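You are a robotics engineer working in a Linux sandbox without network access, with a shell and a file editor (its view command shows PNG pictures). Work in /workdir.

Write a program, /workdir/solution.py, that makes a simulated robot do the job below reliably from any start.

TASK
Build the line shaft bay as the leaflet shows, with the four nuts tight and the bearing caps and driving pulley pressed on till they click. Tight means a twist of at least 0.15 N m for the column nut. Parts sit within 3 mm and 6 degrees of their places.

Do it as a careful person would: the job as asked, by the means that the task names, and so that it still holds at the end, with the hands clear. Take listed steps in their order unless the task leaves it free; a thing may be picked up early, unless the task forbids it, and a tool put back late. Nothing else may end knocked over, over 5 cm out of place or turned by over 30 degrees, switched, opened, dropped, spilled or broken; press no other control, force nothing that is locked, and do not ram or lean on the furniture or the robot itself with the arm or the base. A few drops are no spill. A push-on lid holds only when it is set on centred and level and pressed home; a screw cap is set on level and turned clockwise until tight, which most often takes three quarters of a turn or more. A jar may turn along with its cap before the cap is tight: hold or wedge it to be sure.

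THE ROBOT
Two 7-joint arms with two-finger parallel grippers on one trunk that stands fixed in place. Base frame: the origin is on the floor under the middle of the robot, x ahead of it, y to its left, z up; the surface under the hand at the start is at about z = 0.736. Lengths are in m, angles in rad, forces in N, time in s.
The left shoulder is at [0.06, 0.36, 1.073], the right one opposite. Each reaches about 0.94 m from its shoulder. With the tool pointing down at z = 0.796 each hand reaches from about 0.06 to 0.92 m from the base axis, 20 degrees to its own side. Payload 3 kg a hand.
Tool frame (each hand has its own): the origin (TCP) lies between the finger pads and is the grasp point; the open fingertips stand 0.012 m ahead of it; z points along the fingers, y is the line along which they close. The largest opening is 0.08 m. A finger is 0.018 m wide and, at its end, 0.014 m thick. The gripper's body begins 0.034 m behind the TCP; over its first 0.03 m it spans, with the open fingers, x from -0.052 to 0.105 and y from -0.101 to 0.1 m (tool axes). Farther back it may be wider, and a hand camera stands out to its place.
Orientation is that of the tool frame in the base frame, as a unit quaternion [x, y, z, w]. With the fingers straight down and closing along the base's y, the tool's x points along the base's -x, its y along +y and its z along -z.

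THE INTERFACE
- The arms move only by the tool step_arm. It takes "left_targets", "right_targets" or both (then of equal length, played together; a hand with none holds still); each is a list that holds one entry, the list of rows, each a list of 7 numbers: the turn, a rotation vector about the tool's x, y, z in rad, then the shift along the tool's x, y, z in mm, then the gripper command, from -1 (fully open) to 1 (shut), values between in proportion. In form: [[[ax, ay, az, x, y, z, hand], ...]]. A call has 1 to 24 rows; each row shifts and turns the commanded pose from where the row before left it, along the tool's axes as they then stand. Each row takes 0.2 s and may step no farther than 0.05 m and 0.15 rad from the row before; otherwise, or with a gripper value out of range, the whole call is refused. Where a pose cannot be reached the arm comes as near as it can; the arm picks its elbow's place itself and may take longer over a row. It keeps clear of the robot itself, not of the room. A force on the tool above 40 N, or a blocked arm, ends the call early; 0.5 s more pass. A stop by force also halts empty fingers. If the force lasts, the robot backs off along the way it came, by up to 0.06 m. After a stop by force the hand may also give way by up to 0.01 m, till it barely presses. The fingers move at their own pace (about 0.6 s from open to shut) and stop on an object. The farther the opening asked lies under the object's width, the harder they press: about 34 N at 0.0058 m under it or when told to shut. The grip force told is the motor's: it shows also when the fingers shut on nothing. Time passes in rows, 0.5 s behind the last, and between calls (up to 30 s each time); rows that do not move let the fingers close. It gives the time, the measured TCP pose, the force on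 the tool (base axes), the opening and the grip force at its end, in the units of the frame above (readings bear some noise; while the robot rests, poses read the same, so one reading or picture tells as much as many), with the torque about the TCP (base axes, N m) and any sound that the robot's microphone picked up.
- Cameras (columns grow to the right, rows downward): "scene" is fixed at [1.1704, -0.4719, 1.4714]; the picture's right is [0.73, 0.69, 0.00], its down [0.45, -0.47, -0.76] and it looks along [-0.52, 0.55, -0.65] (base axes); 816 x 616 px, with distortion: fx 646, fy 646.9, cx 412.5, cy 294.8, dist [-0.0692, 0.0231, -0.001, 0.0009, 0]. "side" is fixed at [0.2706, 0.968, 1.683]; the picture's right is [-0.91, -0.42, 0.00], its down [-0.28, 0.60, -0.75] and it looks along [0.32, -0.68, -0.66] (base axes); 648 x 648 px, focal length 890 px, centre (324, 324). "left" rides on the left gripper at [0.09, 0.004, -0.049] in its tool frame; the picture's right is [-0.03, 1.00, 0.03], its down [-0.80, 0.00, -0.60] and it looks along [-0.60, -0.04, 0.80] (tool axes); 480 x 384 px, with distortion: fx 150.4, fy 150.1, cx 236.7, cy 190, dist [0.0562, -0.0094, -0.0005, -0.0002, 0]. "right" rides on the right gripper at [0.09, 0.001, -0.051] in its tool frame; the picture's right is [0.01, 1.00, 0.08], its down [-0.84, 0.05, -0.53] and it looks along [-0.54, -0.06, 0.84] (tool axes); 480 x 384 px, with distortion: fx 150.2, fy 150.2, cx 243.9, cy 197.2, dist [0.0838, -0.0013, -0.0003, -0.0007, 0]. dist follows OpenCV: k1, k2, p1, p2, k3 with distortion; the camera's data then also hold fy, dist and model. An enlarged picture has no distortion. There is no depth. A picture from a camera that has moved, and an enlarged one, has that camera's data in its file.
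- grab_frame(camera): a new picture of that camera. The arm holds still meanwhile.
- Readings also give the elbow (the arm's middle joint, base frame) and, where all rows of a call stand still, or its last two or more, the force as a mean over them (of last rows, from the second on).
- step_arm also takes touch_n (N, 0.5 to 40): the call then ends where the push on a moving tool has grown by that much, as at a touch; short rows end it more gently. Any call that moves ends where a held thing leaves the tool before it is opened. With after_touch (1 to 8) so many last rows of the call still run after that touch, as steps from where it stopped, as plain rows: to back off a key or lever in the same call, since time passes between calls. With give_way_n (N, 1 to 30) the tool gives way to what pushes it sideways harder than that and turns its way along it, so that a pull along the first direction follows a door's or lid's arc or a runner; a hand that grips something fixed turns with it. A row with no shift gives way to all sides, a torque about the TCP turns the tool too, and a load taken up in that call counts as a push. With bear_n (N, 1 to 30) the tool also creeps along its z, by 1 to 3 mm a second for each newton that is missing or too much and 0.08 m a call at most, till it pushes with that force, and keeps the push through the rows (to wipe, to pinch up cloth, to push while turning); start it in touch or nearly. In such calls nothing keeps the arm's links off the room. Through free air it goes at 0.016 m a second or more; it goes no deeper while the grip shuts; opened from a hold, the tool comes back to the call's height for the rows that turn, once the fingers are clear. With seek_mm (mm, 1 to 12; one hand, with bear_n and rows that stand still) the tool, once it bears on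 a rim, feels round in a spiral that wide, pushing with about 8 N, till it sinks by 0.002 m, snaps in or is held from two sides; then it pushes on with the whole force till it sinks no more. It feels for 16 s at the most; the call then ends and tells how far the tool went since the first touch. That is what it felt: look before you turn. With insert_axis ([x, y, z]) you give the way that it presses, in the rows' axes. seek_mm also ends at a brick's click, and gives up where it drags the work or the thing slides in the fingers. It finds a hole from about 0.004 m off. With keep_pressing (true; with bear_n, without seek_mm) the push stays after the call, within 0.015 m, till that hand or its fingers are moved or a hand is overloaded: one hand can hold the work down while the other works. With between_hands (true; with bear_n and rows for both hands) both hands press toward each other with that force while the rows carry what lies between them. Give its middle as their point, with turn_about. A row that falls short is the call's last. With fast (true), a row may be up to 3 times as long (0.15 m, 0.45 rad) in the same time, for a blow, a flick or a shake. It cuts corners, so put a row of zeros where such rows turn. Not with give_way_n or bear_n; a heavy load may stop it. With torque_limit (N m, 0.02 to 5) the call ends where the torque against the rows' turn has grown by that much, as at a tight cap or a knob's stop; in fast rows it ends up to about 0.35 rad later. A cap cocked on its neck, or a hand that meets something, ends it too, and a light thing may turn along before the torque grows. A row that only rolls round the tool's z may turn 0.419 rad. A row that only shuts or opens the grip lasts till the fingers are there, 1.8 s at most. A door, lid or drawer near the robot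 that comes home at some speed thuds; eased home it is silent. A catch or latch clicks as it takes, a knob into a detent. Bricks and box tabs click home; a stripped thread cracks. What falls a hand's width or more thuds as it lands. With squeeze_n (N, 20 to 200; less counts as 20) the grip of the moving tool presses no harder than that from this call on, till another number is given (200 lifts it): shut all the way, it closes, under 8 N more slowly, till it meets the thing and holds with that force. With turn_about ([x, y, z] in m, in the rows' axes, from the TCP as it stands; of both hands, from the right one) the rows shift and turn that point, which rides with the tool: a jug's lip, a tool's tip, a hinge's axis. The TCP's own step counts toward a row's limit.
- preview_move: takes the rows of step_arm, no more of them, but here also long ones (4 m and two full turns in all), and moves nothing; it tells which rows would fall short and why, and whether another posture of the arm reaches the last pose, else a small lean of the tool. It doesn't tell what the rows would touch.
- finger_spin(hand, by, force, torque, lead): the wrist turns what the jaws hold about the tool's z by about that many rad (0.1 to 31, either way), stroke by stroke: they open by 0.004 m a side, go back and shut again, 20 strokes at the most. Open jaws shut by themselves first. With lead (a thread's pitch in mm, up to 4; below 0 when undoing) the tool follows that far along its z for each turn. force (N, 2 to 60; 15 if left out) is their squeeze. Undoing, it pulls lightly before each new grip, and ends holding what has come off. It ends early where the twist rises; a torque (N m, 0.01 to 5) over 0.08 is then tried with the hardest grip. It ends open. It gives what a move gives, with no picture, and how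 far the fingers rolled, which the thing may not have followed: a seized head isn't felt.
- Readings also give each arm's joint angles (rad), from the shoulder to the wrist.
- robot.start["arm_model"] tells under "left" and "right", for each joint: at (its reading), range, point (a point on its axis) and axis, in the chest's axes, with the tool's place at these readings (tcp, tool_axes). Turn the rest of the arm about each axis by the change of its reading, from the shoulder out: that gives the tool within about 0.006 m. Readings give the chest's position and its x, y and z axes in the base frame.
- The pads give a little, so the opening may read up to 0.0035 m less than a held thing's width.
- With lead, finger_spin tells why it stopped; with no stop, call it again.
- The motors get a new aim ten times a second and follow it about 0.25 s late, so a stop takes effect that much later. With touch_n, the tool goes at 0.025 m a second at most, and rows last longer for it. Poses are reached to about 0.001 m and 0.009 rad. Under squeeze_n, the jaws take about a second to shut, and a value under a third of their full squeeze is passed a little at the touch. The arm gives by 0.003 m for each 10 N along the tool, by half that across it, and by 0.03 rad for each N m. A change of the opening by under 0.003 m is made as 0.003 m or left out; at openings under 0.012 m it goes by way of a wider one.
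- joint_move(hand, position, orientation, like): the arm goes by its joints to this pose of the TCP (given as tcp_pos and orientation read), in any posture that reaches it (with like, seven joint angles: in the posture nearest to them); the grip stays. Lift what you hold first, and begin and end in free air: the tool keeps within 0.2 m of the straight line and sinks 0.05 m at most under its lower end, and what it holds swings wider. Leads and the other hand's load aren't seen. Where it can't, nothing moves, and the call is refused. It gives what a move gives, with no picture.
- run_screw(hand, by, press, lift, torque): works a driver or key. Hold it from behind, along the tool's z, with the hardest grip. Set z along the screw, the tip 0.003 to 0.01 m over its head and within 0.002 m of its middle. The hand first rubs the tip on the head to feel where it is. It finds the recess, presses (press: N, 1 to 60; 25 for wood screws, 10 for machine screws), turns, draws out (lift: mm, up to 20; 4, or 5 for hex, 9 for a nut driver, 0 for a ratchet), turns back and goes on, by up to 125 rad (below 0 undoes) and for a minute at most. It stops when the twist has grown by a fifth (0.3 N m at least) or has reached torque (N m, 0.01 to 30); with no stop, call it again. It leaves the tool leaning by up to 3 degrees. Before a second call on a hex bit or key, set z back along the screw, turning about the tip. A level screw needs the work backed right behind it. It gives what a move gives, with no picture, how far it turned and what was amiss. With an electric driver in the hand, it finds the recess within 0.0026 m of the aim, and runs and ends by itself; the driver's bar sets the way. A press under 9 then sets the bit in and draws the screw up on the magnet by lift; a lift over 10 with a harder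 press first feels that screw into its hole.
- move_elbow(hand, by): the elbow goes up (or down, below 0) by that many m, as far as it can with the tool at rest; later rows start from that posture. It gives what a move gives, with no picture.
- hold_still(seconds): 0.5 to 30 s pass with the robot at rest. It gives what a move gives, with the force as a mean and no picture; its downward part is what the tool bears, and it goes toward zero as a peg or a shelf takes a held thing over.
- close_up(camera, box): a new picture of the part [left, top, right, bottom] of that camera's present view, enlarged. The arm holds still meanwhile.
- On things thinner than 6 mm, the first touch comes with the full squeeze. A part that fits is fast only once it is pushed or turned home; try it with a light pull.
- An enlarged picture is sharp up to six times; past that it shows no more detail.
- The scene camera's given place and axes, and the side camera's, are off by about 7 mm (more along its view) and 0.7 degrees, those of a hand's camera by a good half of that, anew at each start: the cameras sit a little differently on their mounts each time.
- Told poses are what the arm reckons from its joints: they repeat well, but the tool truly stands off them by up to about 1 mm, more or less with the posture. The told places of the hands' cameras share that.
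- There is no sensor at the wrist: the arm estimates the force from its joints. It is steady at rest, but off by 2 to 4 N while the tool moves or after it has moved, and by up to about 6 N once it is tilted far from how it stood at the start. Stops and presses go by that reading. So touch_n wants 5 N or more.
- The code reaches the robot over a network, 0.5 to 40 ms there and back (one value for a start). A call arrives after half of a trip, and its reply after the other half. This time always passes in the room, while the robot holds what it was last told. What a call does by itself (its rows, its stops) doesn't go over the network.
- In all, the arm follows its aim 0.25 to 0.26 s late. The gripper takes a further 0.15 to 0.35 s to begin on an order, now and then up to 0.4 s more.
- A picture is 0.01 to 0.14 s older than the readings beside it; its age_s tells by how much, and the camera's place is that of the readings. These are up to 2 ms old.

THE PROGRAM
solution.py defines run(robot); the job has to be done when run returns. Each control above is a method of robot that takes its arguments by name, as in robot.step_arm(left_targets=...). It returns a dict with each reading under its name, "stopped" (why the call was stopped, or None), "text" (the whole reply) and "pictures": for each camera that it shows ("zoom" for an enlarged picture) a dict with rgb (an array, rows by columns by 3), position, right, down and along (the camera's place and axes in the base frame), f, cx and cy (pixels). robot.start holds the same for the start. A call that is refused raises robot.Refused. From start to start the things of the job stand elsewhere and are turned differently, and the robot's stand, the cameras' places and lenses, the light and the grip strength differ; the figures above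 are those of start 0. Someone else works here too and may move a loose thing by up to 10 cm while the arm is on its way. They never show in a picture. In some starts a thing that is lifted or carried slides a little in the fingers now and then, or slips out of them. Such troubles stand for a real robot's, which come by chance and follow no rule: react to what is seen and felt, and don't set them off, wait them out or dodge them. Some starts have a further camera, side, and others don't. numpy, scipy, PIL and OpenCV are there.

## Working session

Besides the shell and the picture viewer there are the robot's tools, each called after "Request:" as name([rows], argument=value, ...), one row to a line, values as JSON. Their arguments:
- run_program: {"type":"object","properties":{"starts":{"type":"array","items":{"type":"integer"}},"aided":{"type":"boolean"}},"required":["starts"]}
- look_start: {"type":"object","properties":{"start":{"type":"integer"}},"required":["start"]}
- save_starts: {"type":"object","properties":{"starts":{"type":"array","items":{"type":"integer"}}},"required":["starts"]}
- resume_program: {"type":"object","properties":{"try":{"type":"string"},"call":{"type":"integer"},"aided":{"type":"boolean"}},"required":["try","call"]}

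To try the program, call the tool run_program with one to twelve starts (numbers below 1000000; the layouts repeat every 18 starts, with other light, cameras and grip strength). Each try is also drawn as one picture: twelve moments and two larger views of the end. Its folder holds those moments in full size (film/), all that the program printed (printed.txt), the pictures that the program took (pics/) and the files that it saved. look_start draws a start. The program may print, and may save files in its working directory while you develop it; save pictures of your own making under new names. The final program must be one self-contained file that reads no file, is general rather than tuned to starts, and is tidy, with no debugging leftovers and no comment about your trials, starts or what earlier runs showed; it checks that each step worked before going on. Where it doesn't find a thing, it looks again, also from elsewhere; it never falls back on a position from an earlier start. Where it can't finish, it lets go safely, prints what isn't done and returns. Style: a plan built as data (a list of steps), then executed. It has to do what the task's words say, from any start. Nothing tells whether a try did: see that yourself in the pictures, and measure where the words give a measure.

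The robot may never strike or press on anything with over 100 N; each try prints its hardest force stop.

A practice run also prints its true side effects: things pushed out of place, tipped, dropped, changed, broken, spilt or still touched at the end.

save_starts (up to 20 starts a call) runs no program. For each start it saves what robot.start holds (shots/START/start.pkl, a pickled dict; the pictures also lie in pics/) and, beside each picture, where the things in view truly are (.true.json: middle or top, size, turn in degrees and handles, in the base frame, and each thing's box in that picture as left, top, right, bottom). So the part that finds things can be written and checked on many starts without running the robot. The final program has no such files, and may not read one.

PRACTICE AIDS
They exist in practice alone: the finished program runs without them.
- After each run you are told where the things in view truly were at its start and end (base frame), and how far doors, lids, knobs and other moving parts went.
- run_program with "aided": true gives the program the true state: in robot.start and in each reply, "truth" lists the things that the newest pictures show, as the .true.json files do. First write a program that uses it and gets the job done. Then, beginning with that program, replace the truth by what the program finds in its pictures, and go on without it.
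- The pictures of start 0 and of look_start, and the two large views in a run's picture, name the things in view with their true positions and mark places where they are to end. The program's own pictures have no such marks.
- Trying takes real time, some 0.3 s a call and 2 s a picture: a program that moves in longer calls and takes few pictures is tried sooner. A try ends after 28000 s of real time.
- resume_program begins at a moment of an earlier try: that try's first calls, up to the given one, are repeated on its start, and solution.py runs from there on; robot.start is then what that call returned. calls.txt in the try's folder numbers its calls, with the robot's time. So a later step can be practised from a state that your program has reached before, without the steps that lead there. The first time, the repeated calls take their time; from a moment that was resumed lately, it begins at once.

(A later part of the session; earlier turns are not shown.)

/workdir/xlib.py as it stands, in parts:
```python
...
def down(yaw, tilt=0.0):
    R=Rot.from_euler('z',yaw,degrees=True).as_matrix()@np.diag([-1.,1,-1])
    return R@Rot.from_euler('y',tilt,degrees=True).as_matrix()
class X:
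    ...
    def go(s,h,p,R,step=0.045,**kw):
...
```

```bash
cd /workdir; cat $(ls -d runs/* | tail -1)/printed.txt
```

```text
go right [ 0.76 -0.13  0.95] err mm [-0.1 -0.5  0.4] deg [-0.17  0.32 -0.19] F [-0.3, -1.2, 0.4] None t 2.4 real 1.1 []
hold 3.4 [-0.3 -0.1 -0.5] [-0.13  0.09 -0.19] [-0.2, -1.3, 0.1] [0.06, 0.01, 0.13]
hold 4.4 [-0.3 -0.1 -0.5] [-0.13  0.09 -0.19] [-0.1, -1.3, 0.2] [0.06, 0.02, 0.12]
hold 5.5 [-0.3 -0.1 -0.5] [-0.13  0.09 -0.19] [-0.2, -1.3, 0.2] [0.05, 0.02, 0.13]
hold 6.5 [-0.3 -0.1 -0.5] [-0.13  0.09 -0.19] [-0.1, -1.3, 0.1] [0.06, 0.01, 0.11]
hold 7.5 [-0.3 -0.1 -0.5] [-0.13  0.09 -0.19] [-0.1, -1.3, 0.2] [0.05, 0.01, 0.12]
hold 8.6 [-0.3 -0.1 -0.5] [-0.13  0.09 -0.19] [-0.1, -1.3, 0.1] [0.05, 0.0, 0.11]
hold 9.6 [-0.3 -0.1 -0.5] [-0.13  0.09 -0.19] [-0.2, -1.3, 0.2] [0.06, 0.0, 0.12]
hold 10.6 [-0.3 -0.1 -0.5] [-0.13  0.09 -0.19] [-0.2, -1.4, 0.1] [0.06, 0.0, 0.11]
zero 11.3 [-0.3 -0.1 -0.5] [-0.13  0.09 -0.19] [-0.1, -1.3, 0.1] [0.05, 0.01, 0.11]
zero 12.1 [-0.3 -0.1 -0.5] [-0.13  0.09 -0.19] [-0.2, -1.3, 0.1] [0.05, 0.01, 0.1]
zero 12.8 [-0.3 -0.1 -0.5] [-0.13  0.09 -0.19] [-0.3, -1.3, 0.2] [0.05, -0.01, 0.13]
zero 13.5 [-0.3 -0.1 -0.5] [-0.13  0.09 -0.19] [-0.2, -1.3, 0.2] [0.06, 0.0, 0.12]
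zero 14.3 [-0.3 -0.1 -0.5] [-0.13  0.09 -0.19] [0.0, -1.2, 0.1] [0.05, 0.01, 0.12]
z+.3 15.0 [-0.3 -0.1 -0.5] [-0.13  0.09 -0.19] [-0.2, -1.3, 0.1] [0.05, 0.01, 0.13]
z+.3 15.7 [-0.3 -0.1 -0.5] [-0.13  0.09 -0.19] [-0.2, -1.2, 0.1] [0.05, 0.02, 0.1]
z+.3 16.5 [-0.2  0.  -1.6] [-0.13  0.09 -0.19] [0.1, -0.9, 0.4] [0.05, 0.09, 0.08]
z+.3 17.2 [-0.2  0.  -1.5] [-0.13  0.09 -0.19] [0.2, -1.0, 0.5] [0.06, 0.09, 0.08]
y+.3 17.9 [-0.2  0.  -1.5] [-0.13  0.09 -0.19] [0.2, -1.1, 0.5] [0.07, 0.08, 0.09]
y+.3 18.6 [-0.2  0.  -1.5] [-0.13  0.09 -0.19] [0.2, -1.0, 0.4] [0.07, 0.09, 0.08]
y+.3 19.4 [-0.9  0.9 -1.4] [-0.13  0.09 -0.19] [-0.1, -1.9, 0.0] [0.22, 0.07, -0.02]
y+.3 20.1 [-0.9  0.8 -1.4] [-0.13  0.09 -0.19] [-0.1, -1.9, -0.1] [0.2, 0.05, -0.01]
back 20.8 [-0.2 -0.2 -0.2] [-0.04  0.23 -0.19] [0.5, -1.3, -0.3] [0.13, -0.02, 0.03]
away 22.7 [-126.1  -45.8   -0.7] [-0.13  0.09 -0.19] [0.1, 0.8, 0.5] [-0.05, 0.14, 0.06]
back 24.6 [0.8 0.  0. ] [-0.13  0.09 -0.19] [-1.4, 0.2, -1.0] [-0.05, 0.04, 0.05]
away 26.5 [-125.7  -45.6   -0.7] [-0.13  0.09 -0.19] [-0.1, 0.2, 0.3] [-0.02, 0.05, 0.07]
back 28.4 [ 0.2 -0.9  0.2] [-0.04  0.23 -0.19] [-1.5, 1.2, -1.0] [-0.08, -0.14, -0.06]
away 30.2 [-1.262e+02 -4.520e+01 -1.000e-01] [-0.13  0.09 -0.19] [0.0, -0.8, 1.1] [0.03, 0.02, -0.09]
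back 31.5 [ 0.   1.1 -0.8] [-0.04  0.23 -0.19] [-0.9, 0.1, -0.9] [-0.1, 0.01, 0.11]
hold 32.6 [ 0.8  0.3 -0.4] [-0.13  0.09 -0.19] [-0.8, 0.5, -0.5] [-0.11, 0.0, 0.05]
hold 33.6 [ 0.8  0.3 -0.4] [-0.13  0.09 -0.19] [-0.8, 0.7, -0.5] [-0.12, 0.0, 0.06]
hold 34.6 [ 0.7  0.3 -0.4] [-0.13  0.09 -0.19] [-0.7, 0.6, -0.5] [-0.11, 0.01, 0.05]
[ 0.6808 -0.1574  0.9943] [ 0.5872  0.1883 -0.7873] [-0.3829  0.9215 -0.0652] 0.038
[ 0.6808 -0.1574  0.9943] [ 0.5872  0.1883 -0.7873] [-0.3829  0.9215 -0.0652] 0.035
[ 0.6808 -0.1574  0.9943] [ 0.5872  0.1883 -0.7873] [-0.3829  0.9215 -0.0652] 0.042
[ 0.6808 -0.1574  0.9943] [ 0.5872  0.1883 -0.7873] [-0.3829  0.9215 -0.0652] 0.015
[ 0.6808 -0.1574  0.9943] [ 0.5872  0.1883 -0.7873] [-0.3829  0.9215 -0.0652] 0.032
[ 0.6808 -0.1574  0.9943] [ 0.5872  0.1883 -0.7873] [-0.3829  0.9215 -0.0652] 0.029
[ 0.6808 -0.1574  0.9943] [ 0.5872  0.1883 -0.7873] [-0.3829  0.9215 -0.0652] 0.036
[ 0.6808 -0.1574  0.9943] [ 0.5872  0.1883 -0.7873] [-0.3829  0.9215 -0.0652] 0.042
[ 0.6808 -0.1574  0.9943] [ 0.5872  0.1883 -0.7873] [-0.3829  0.9215 -0.0652] 0.016
[ 0.6808 -0.1574  0.9943] [ 0.5872  0.1883 -0.7873] [-0.3829  0.9215 -0.0652] 0.046
hold 36.0 [ 0.8  0.3 -0.4] [-0.13  0.09 -0.19] [-0.6, 0.6, -0.5] [-0.11, 0.02, 0.06]
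0 37.2 0.04 0.1
0.5 38.3 0.02 0.2
0.8 39.2 0.008 0.1
0.3 40.4 0.028 0.1
1 41.5 0.0 28.9
-1 42.8 0.08 0.0
```

```bash
cd /workdir
python3 - <<'E'
import pickle,numpy as np
from scipy.spatial.transform import Rotation as Rot
for s in range(18):
    S=pickle.load(open(f'shots/{s}/start.pkl','rb'))
    o=[]
    for h in ('left','right'):
        p=S['pictures'][h];R=Rot.from_quat(S[h+'_orientation']).as_matrix()
        o.append(f"{h[0]} f{p['f']:.0f} {p['rgb'].shape[:2]} {np.round(R.T@(p['position']-S[h+'_tcp_pos'])*1000)} {np.round(R.T@p['along'],2)} tcp{np.round(S[h+'_tcp_pos'],2)}")
    print(s,*o,'sc',S['pictures']['scene']['f'],'side' in S['pictures'])
E
cat >> xlib.py <<'E'
def box_for(pic,pts,margin=1.15,minzoom=None):
    import cv2
    Rc=np.array([pic['right'],pic['down'],pic['along']])
    q=(np.array(pts)-pic['position'])@Rc.T
    K=np.array([[pic['f'],0,pic['cx']],[0,pic.get('fy',pic['f']),pic['cy']],[0,0,1]])
    uv=cv2.projectPoints(q.reshape(-1,1,3),np.zeros(3),np.zeros(3),K,np.array(pic.get('dist',np.zeros(5)),float))[0].reshape(-1,2)
    H,W=pic['rgb'].shape[:2]
    c=(uv.max(0)+uv.min(0))/2; d=(uv.max(0)-uv.min(0))*margin
    w=min(W,max(d[0],d[1]*W/H,W/6)); h=w*H/W
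    c=np.clip(c,[w/2,h/2],[W-w/2,H-h/2])
    return [int(round(v)) for v in (c[0]-w/2,c[1]-h/2,c[0]+w/2,c[1]+h/2)]
def cube(c,s):
    return np.array(c)+np.array([[i,j,k] for i in(-.5,.5) for j in(-.5,.5) for k in(-.5,.5)])*s
E
cat > solution.py <<'E'
import numpy as np, sys, os, time, pickle
sys.path.insert(0,'/workdir')
from xlib import *
def run(robot):
    x=X(robot); Z=0.741; D=[]
    things={'col':([.842,-.382,Z+.067],[.03,.03,.134]),'colfoot':([.842,-.382,Z+.015],[.04,.04,.03]),'coltop':([.842,-.382,Z+.115],[.03,.03,.04]),
      'shaft':([.692,-.404,Z+.03],[.14,.19,.04]),'shaftL':([.73,-.35,Z+.03],[.07,.1,.04]),'shaftR':([.655,-.46,Z+.03],[.07,.1,.04]),'pulley':([.575,-.335,Z+.03],[.07,.07,.06]),
      'floor':([.759,-.131,Z+.02],[.19,.26,.01]),'sock':([.709,-.045,Z+.025],[.04,.04,.01]),'nut':([.597,-.098,Z+.008],[.03,.03,.016]),
      'gird':([.731,.226,Z+.012],[.15,.04,.02]),'girdM':([.731,.226,Z+.012],[.05,.04,.02]),'bear':([.632,.055,Z+.015],[.035,.02,.03]),'cap':([.787,.102,Z+.012],[.035,.025,.024])}
    def look(h,p,yaw,tilt,names):
        x.go(h,p,down(yaw,tilt)); x.last=robot.hold_still(seconds=0.5)
        pic=robot.grab_frame(camera=h)['pictures'][h]
        for n in names:
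            z=robot.close_up(camera=h,box=box_for(pic,cube(*things[n])))['pictures']['zoom']
            D.append((n,h,z,x.last))
    x.go('left',[.55,.4,1.0],down(0))
    for p,yaw,tilt in (([.76,-.13,.97],0,0),([.70,-.13,.93],0,-20),([.74,-.05,.95],50,0),([.74,-.2,.95],-50,0),([.74,-.12,.97],90,0),([.74,-.14,.97],-90,0),([.66,-.1,.95],0,20)):
        look('right',p,yaw,tilt,['floor','sock'])
    look('right',[.67,-.098,.83],0,0,['nut','sock'])
    look('right',[.59,-.098,.80],0,0,['nut','sock'])
    look('right',[.597,-.09,.80],90,0,['nut'])
    x.go('right',[.6,-.1,.93],down(0))
    look('right',[.62,-.33,.88],0,0,['pulley','shaftL','shaftR','shaft'])
    look('right',[.56,-.33,.86],-30,0,['pulley','shaftL','shaftR','shaft'])
    look('right',[.57,-.34,.86],60,0,['pulley','shaftL'])
    look('right',[.57,-.32,.86],-110,0,['pulley','shaftR'])
    look('right',[.75,-.44,.92],-34,0,['shaftL','shaftR','shaft','col','colfoot','coltop'])
    look('right',[.70,-.41,.86],-34,0,['shaftL','shaftR','shaft','col','colfoot','coltop'])
    look('right',[.76,-.38,.88],0,-30,['col','colfoot','coltop'])
    look('right',[.78,-.44,.92],50,0,['col','colfoot','coltop'])
    look('right',[.78,-.32,.92],-50,0,['col','colfoot','coltop'])
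    x.go('right',[.55,-.4,1.0],down(0))
    look('left',[.73,.226,.90],0,0,['gird','girdM'])
    look('left',[.73,.2,.86],-90,0,['gird','girdM','cap'])
    look('left',[.73,.25,.84],80,0,['gird','girdM'])
    look('left',[.76,.12,.84],-20,0,['cap'])
    look('left',[.76,.11,.82],-80,0,['cap'])
    look('left',[.70,.06,.85],0,0,['bear','cap'])
    look('left',[.63,.055,.82],0,0,['bear'])
    look('left',[.632,.03,.82],90,0,['bear'])
    look('left',[.632,.11,.85],90,0,['bear'])
    pickle.dump(D,open('/workdir/geo14.pkl','wb'))
E
```

```text
0 l f150 (384, 480) [ 89.   4. -50.] [-0.6  -0.04  0.8 ] tcp[0.54 0.29 1.08] r f150 (384, 480) [ 90.   1. -51.] [-0.53 -0.06  0.84] tcp[ 0.6  -0.14  1.05] sc 646.0 True
1 l f144 (384, 480) [ 84.  -1. -49.] [-0.59  0.01  0.81] tcp[0.55 0.11 0.99] r f153 (384, 480) [ 92.  -2. -46.] [-0.51 -0.07  0.86] tcp[ 0.54 -0.4   1.08] sc 789.4 True
2 l f156 (384, 480) [ 93.  -1. -52.] [-0.51  0.05  0.86] tcp[0.48 0.39 0.98] r f136 (384, 480) [ 94.  -5. -47.] [-0.57 -0.01  0.82] tcp[ 0.52 -0.13  1.06] sc 547.7 True
3 l f162 (384, 480) [ 85.  -4. -48.] [-0.55 -0.03  0.84] tcp[0.54 0.18 1.09] r f187 (384, 480) [ 92.   4. -50.] [-0.51 -0.03  0.86] tcp[ 0.41 -0.31  1.  ] sc 655.0 True
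4 l f181 (384, 480) [ 89.   2. -52.] [-0.5  -0.04  0.86] tcp[0.49 0.26 1.07] r f164 (384, 480) [ 93.   5. -47.] [-0.56 -0.07  0.83] tcp[ 0.57 -0.18  0.99] sc 609.8 True
5 l f159 (384, 480) [ 88.   5. -52.] [-0.51 -0.05  0.86] tcp[0.61 0.12 1.07] r f162 (384, 480) [ 91.   1. -45.] [-0.53 -0.02  0.85] tcp[ 0.45 -0.32  1.02] sc 758.6 True
6 l f198 (384, 480) [ 90.   5. -52.] [-0.6  -0.01  0.8 ] tcp[0.63 0.29 1.04] r f207 (384, 480) [ 85.   5. -45.] [-0.49 -0.04  0.87] tcp[ 0.48 -0.24  1.05] sc 648.7 True
7 l f164 (384, 480) [ 89.  -4. -49.] [-0.51  0.06  0.85] tcp[0.57 0.   1.02] r f185 (384, 480) [ 87.   3. -50.] [-0.54 -0.03  0.84] tcp[ 0.37 -0.38  1.07] sc 635.6 True
8 l f161 (384, 480) [ 86.   4. -52.] [-0.5  -0.04  0.86] tcp[0.54 0.34 1.04] r f223 (384, 480) [ 94.  -4. -49.] [-0.56  0.04  0.83] tcp[ 0.6  -0.18  1.03] sc 628.8 True
9 l f165 (384, 480) [ 89.   3. -52.] [-0.53 -0.    0.85] tcp[0.56 0.13 1.  ] r f149 (384, 480) [ 95.   2. -49.] [-0.55 -0.01  0.83] tcp[ 0.5  -0.31  1.07] sc 630.7 True
10 l f163 (384, 480) [ 92.   3. -49.] [-0.58 -0.03  0.82] tcp[0.54 0.12 1.01] r f190 (384, 480) [ 86.  -4. -50.] [-0.58 -0.    0.82] tcp[ 0.43 -0.3   1.09] sc 675.6 True
11 l f195 (384, 480) [ 90.   3. -49.] [-0.54 -0.03  0.84] tcp[0.51 0.12 1.04] r f177 (384, 480) [ 89.   2. -49.] [-0.55 -0.03  0.84] tcp[ 0.44 -0.27  1.09] sc 781.6 True
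12 l f152 (384, 480) [ 87.  -2. -53.] [-0.61 -0.02  0.8 ] tcp[0.47 0.33 1.06] r f164 (384, 480) [ 88.  -2. -47.] [-0.5   0.01  0.87] tcp[ 0.66 -0.12  1.02] sc 758.6 True
13 l f177 (384, 480) [ 84.   6. -46.] [-0.57 -0.    0.82] tcp[0.66 0.17 0.99] r f158 (384, 480) [ 92.   6. -48.] [-0.58 -0.05  0.81] tcp[ 0.58 -0.38  1.  ] sc 720.2 True
14 l f163 (384, 480) [ 86.   5. -47.] [-0.61  0.06  0.79] tcp[0.48 0.06 1.02] r f198 (384, 480) [ 85.   1. -45.] [-0.62 -0.02  0.79] tcp[ 0.48 -0.35  1.01] sc 598.0 True
15 l f156 (384, 480) [ 90.   1. -47.] [-0.56  0.01  0.83] tcp[0.48 0.07 1.03] r f184 (384, 480) [ 90.  -4. -47.] [-0.58 -0.01  0.81] tcp[ 0.56 -0.34  1.01] sc 578.8 True
16 l f172 (384, 480) [ 90.   0. -52.] [-0.62 -0.07  0.78] tcp[0.54 0.15 1.01] r f184 (384, 480) [ 87.  -4. -45.] [-0.59  0.05  0.8 ] tcp[ 0.53 -0.37  1.01] sc 633.9 True
17 l f204 (384, 480) [ 82.   3. -47.] [-0.53  0.05  0.85] tcp[0.48 0.04 1.  ] r f164 (384, 480) [ 93.   4. -47.] [-0.56 -0.06  0.82] tcp[ 0.47 -0.29  1.03] sc 789.4 True
```

Request:
run_program(starts=[14])

```text
start 14: the program ran to its end; ended at 109 s after 153 calls; force stops 0; side effects: none; picture: runs/005_start14/film.png
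truly, at the start (base frame, m): bay floor middle [0.759, -0.131, 0.756], turned -94.0 degrees; bay column middle [0.888, 0.051, 0.808], turned -119.0 degrees; bay column middle [0.932, 0.147, 0.808], turned -147.0 degrees; bay column middle [0.842, -0.382, 0.808], turned -73.0 degrees; bay column middle [0.867, -0.465, 0.808], turned -59.0 degrees; bay girder middle [0.731, 0.226, 0.752], turned -99.0 degrees; shaft bearing middle [0.632, 0.055, 0.755], turned 89.0 degrees; bay girder middle [0.815, 0.31, 0.752], turned -75.0 degrees; shaft bearing middle [0.62, 0.108, 0.755], turned -100.0 degrees; line shaft middle [0.692, -0.404, 0.774], turned 146.0 degrees; column nut middle [0.596, -0.03, 0.749], turned -113.0 degrees; column nut middle [0.597, -0.098, 0.749], turned -96.0 degrees; column nut middle [0.603, -0.175, 0.749], turned -61.0 degrees; column nut middle [0.56, -0.181, 0.749], turned -88.0 degrees; bearing cap middle [0.832, 0.137, 0.753], turned 112.0 degrees; bearing cap middle [0.787, 0.102, 0.753], turned -81.0 degrees
truly, at the end (base frame, m): bay floor middle [0.759, -0.131, 0.756], turned -94.0 degrees; bay column middle [0.888, 0.051, 0.808], turned -119.0 degrees; bay column middle [0.932, 0.147, 0.808], turned -147.0 degrees; bay column middle [0.842, -0.382, 0.808], turned -73.0 degrees; bay column middle [0.867, -0.465, 0.808], turned -59.0 degrees; bay girder middle [0.731, 0.226, 0.752], turned -99.0 degrees; shaft bearing middle [0.632, 0.055, 0.755], turned 89.0 degrees; bay girder middle [0.815, 0.31, 0.752], turned -75.0 degrees; shaft bearing middle [0.62, 0.108, 0.755], turned -100.0 degrees; line shaft middle [0.692, -0.404, 0.774], turned 146.0 degrees; column nut middle [0.596, -0.03, 0.749], turned -113.0 degrees; column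 nut middle [0.597, -0.098, 0.749], turned -96.0 degrees; column nut middle [0.603, -0.175, 0.749], turned -61.0 degrees; column nut middle [0.56, -0.181, 0.749], turned -88.0 degrees; bearing cap middle [0.832, 0.137, 0.753], turned 112.0 degrees; bearing cap middle [0.787, 0.102, 0.753], turned -81.0 degrees
5 []
go right [ 0.597 -0.09   0.8  ] err mm [0.5 0.9 0.6] deg [ 0.08 -0.08  0.08] F [-0.7, -0.7, -0.9] None t 38.5 real 1.2 []
go right [ 0.6  -0.1   0.93] err mm [-0.1  0.6  0.4] deg [ 0.    0.   -0.34] F [-1.4, -0.5, -0.7] None t 42.6 real 1.2 []
go right [ 0.62 -0.33  0.88] err mm [1.8 0.  0.2] deg [0.23 0.11 0.69] F [-0.2, 2.1, -0.4] None t 44.3 real 0.7 []
go right [ 0.56 -0.33  0.86] err mm [0.1 0.4 0.8] deg [-0.42 -0.24 -0.13] F [-0.7, -1.2, -0.4] None t 46.9 real 0.6 []
go right [ 0.57 -0.34  0.86] err mm [-0.9 -0.1 -0.5] deg [ 0.13  0.47 -0.25] F [-0.7, 0.4, -0.8] None t 51.0 real 1.2 []
go right [ 0.57 -0.32  0.86] err mm [-0.1 -0.3 -0.9] deg [ 0.26 -0.38 -0.2 ] F [1.1, -0.5, 1.5] None t 57.1 real 2.0 []
go right [ 0.75 -0.44  0.92] err mm [-0.1 -0.1  0.6] deg [-0.12  0.4   0.17] F [-0.4, -0.8, -0.7] None t 60.7 real 1.1 []
go right [ 0.7  -0.41  0.86] err mm [0.3 0.5 0.8] deg [ 0.08 -0.14 -0.08] F [-0.4, -1.3, 0.3] None t 63.1 real 0.5 []
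go right [ 0.76 -0.38  0.88] err mm [-0.3  0.4  0.4] deg [-0.31 -0.13  0.27] F [-1.4, -3.9, -0.1] None t 66.2 real 0.7 []
go right [ 0.78 -0.44  0.92] err mm [-0.4 -0.2 -0.2] deg [-0.15  0.31  0.16] F [0.8, 0.7, -1.3] None t 69.5 real 0.9 []
go right [ 0.78 -0.32  0.92] err mm [ 0.3 -1.   0.5] deg [ 0.16 -0.2  -0.05] F [0.8, -0.9, -0.6] None t 73.8 real 1.2 []
go right [ 0.55 -0.4   1.  ] err mm [-0.5  1.1  0.5] deg [0.23 0.   0.  ] F [0.1, -0.7, 0.0] None t 76.9 real 0.8 []
go left [0.73  0.226 0.9  ] err mm [ 0.  -0.2 -0.8] deg [0.   0.23 0.  ] F [-0.3, 0.4, -0.6] None t 78.8 real 0.8 []
go left [0.73 0.2  0.86] err mm [ 0.2  0.7 -0.1] deg [ 0.08 -0.08 -0.16] F [-0.1, 0.6, 0.2] None t 82.9 real 1.2 []
go left [0.73 0.25 0.84] err mm [-0.4 -0.2  1. ] deg [ 0.25  0.06 -0.14] F [0.8, 1.7, -0.6] None t 89.0 real 2.0 []
go left [0.76 0.12 0.84] err mm [ 0.7  0.6 -0.3] deg [-0.13 -0.09 -0.04] F [1.4, 1.3, -0.9] None t 93.3 real 1.3 []
go left [0.76 0.11 0.82] err mm [-0.2  1.2 -0.4] deg [ 0.24  0.1  -0.02] F [0.1, 0.2, -0.1] None t 96.5 real 0.9 []
go left [0.7  0.06 0.85] err mm [-0.4  0.4  0.4] deg [-0.34 -0.23  0.23] F [-0.4, 0.0, 0.3] None t 100.2 real 1.0 []
go left [0.63  0.055 0.82 ] err mm [-0.1 -0.1  0.4] deg [0.23 0.   0.11] F [0.4, 0.0, -0.4] None t 102.2 real 0.4 []
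go left [0.632 0.03  0.82 ] err mm [-0.2  0.3 -0.3] deg [ 0.16 -0.   -0.08] F [-0.4, 1.4, -0.6] None t 106.3 real 1.2 []
go left [0.632 0.11  0.85 ] err mm [-0.4  0.6 -0.5] deg [-0.32 -0.32  0.16] F [0.3, 0.7, -0.7] None t 108.3 real 0.4 []
```

```bash
cd /workdir; cat > sheet.py <<'E'
import cv2,numpy as np
def sheet(ims,out,cols,labels=None,scale=1):
    ims=[cv2.resize(np.ascontiguousarray(i[...,::-1]),None,fx=scale,fy=scale,interpolation=cv2.INTER_CUBIC if scale>=1 else cv2.INTER_AREA) for i in ims]
    h=max(i.shape[0] for i in ims);w=max(i.shape[1] for i in ims)
    rows=(len(ims)+cols-1)//cols
    M=np.zeros((rows*h,cols*w,3),np.uint8)
    for k,i in enumerate(ims):
        if labels: cv2.putText(i,str(labels[k]),(4,16),0,0.55,(0,255,255),1,cv2.LINE_AA)
        M[k//cols*h:k//cols*h+i.shape[0],k%cols*w:k%cols*w+i.shape[1]]=i
    cv2.imwrite(out,M)
E
python3 - <<'E'
import pickle
from sheet import sheet
D=pickle.load(open('geo14.pkl','rb'))
print([(i,d[0]) for i,d in enumerate(D)])
def s(idx,out): sheet([D[i][2]['rgb'] for i in idx],out,4,[f'{i} {D[i][0]}' for i in idx])
s([i for i,d in enumerate(D) if d[0] in('col','colfoot','coltop')][3:15],'v/a.png')
s([i for i,d in enumerate(D) if d[0] in('pulley','shaftL','shaftR')][:12],'v/b.png')
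s([i for i,d in enumerate(D) if d[0] in('girdM','cap','bear')][:12],'v/c.png')
E
```

```text
[(0, 'floor'), (1, 'sock'), (2, 'floor'), (3, 'sock'), (4, 'floor'), (5, 'sock'), (6, 'floor'), (7, 'sock'), (8, 'floor'), (9, 'sock'), (10, 'floor'), (11, 'sock'), (12, 'floor'), (13, 'sock'), (14, 'nut'), (15, 'sock'), (16, 'nut'), (17, 'sock'), (18, 'nut'), (19, 'pulley'), (20, 'shaftL'), (21, 'shaftR'), (22, 'shaft'), (23, 'pulley'), (24, 'shaftL'), (25, 'shaftR'), (26, 'shaft'), (27, 'pulley'), (28, 'shaftL'), (29, 'pulley'), (30, 'shaftR'), (31, 'shaftL'), (32, 'shaftR'), (33, 'shaft'), (34, 'col'), (35, 'colfoot'), (36, 'coltop'), (37, 'shaftL'), (38, 'shaftR'), (39, 'shaft'), (40, 'col'), (41, 'colfoot'), (42, 'coltop'), (43, 'col'), (44, 'colfoot'), (45, 'coltop'), (46, 'col'), (47, 'colfoot'), (48, 'coltop'), (49, 'col'), (50, 'colfoot'), (51, 'coltop'), (52, 'gird'), (53, 'girdM'), (54, 'gird'), (55, 'girdM'), (56, 'cap'), (57, 'gird'), (58, 'girdM'), (59, 'cap'), (60, 'cap'), (61, 'bear'), (62, 'cap'), (63, 'bear'), (64, 'bear'), (65, 'bear')]
```

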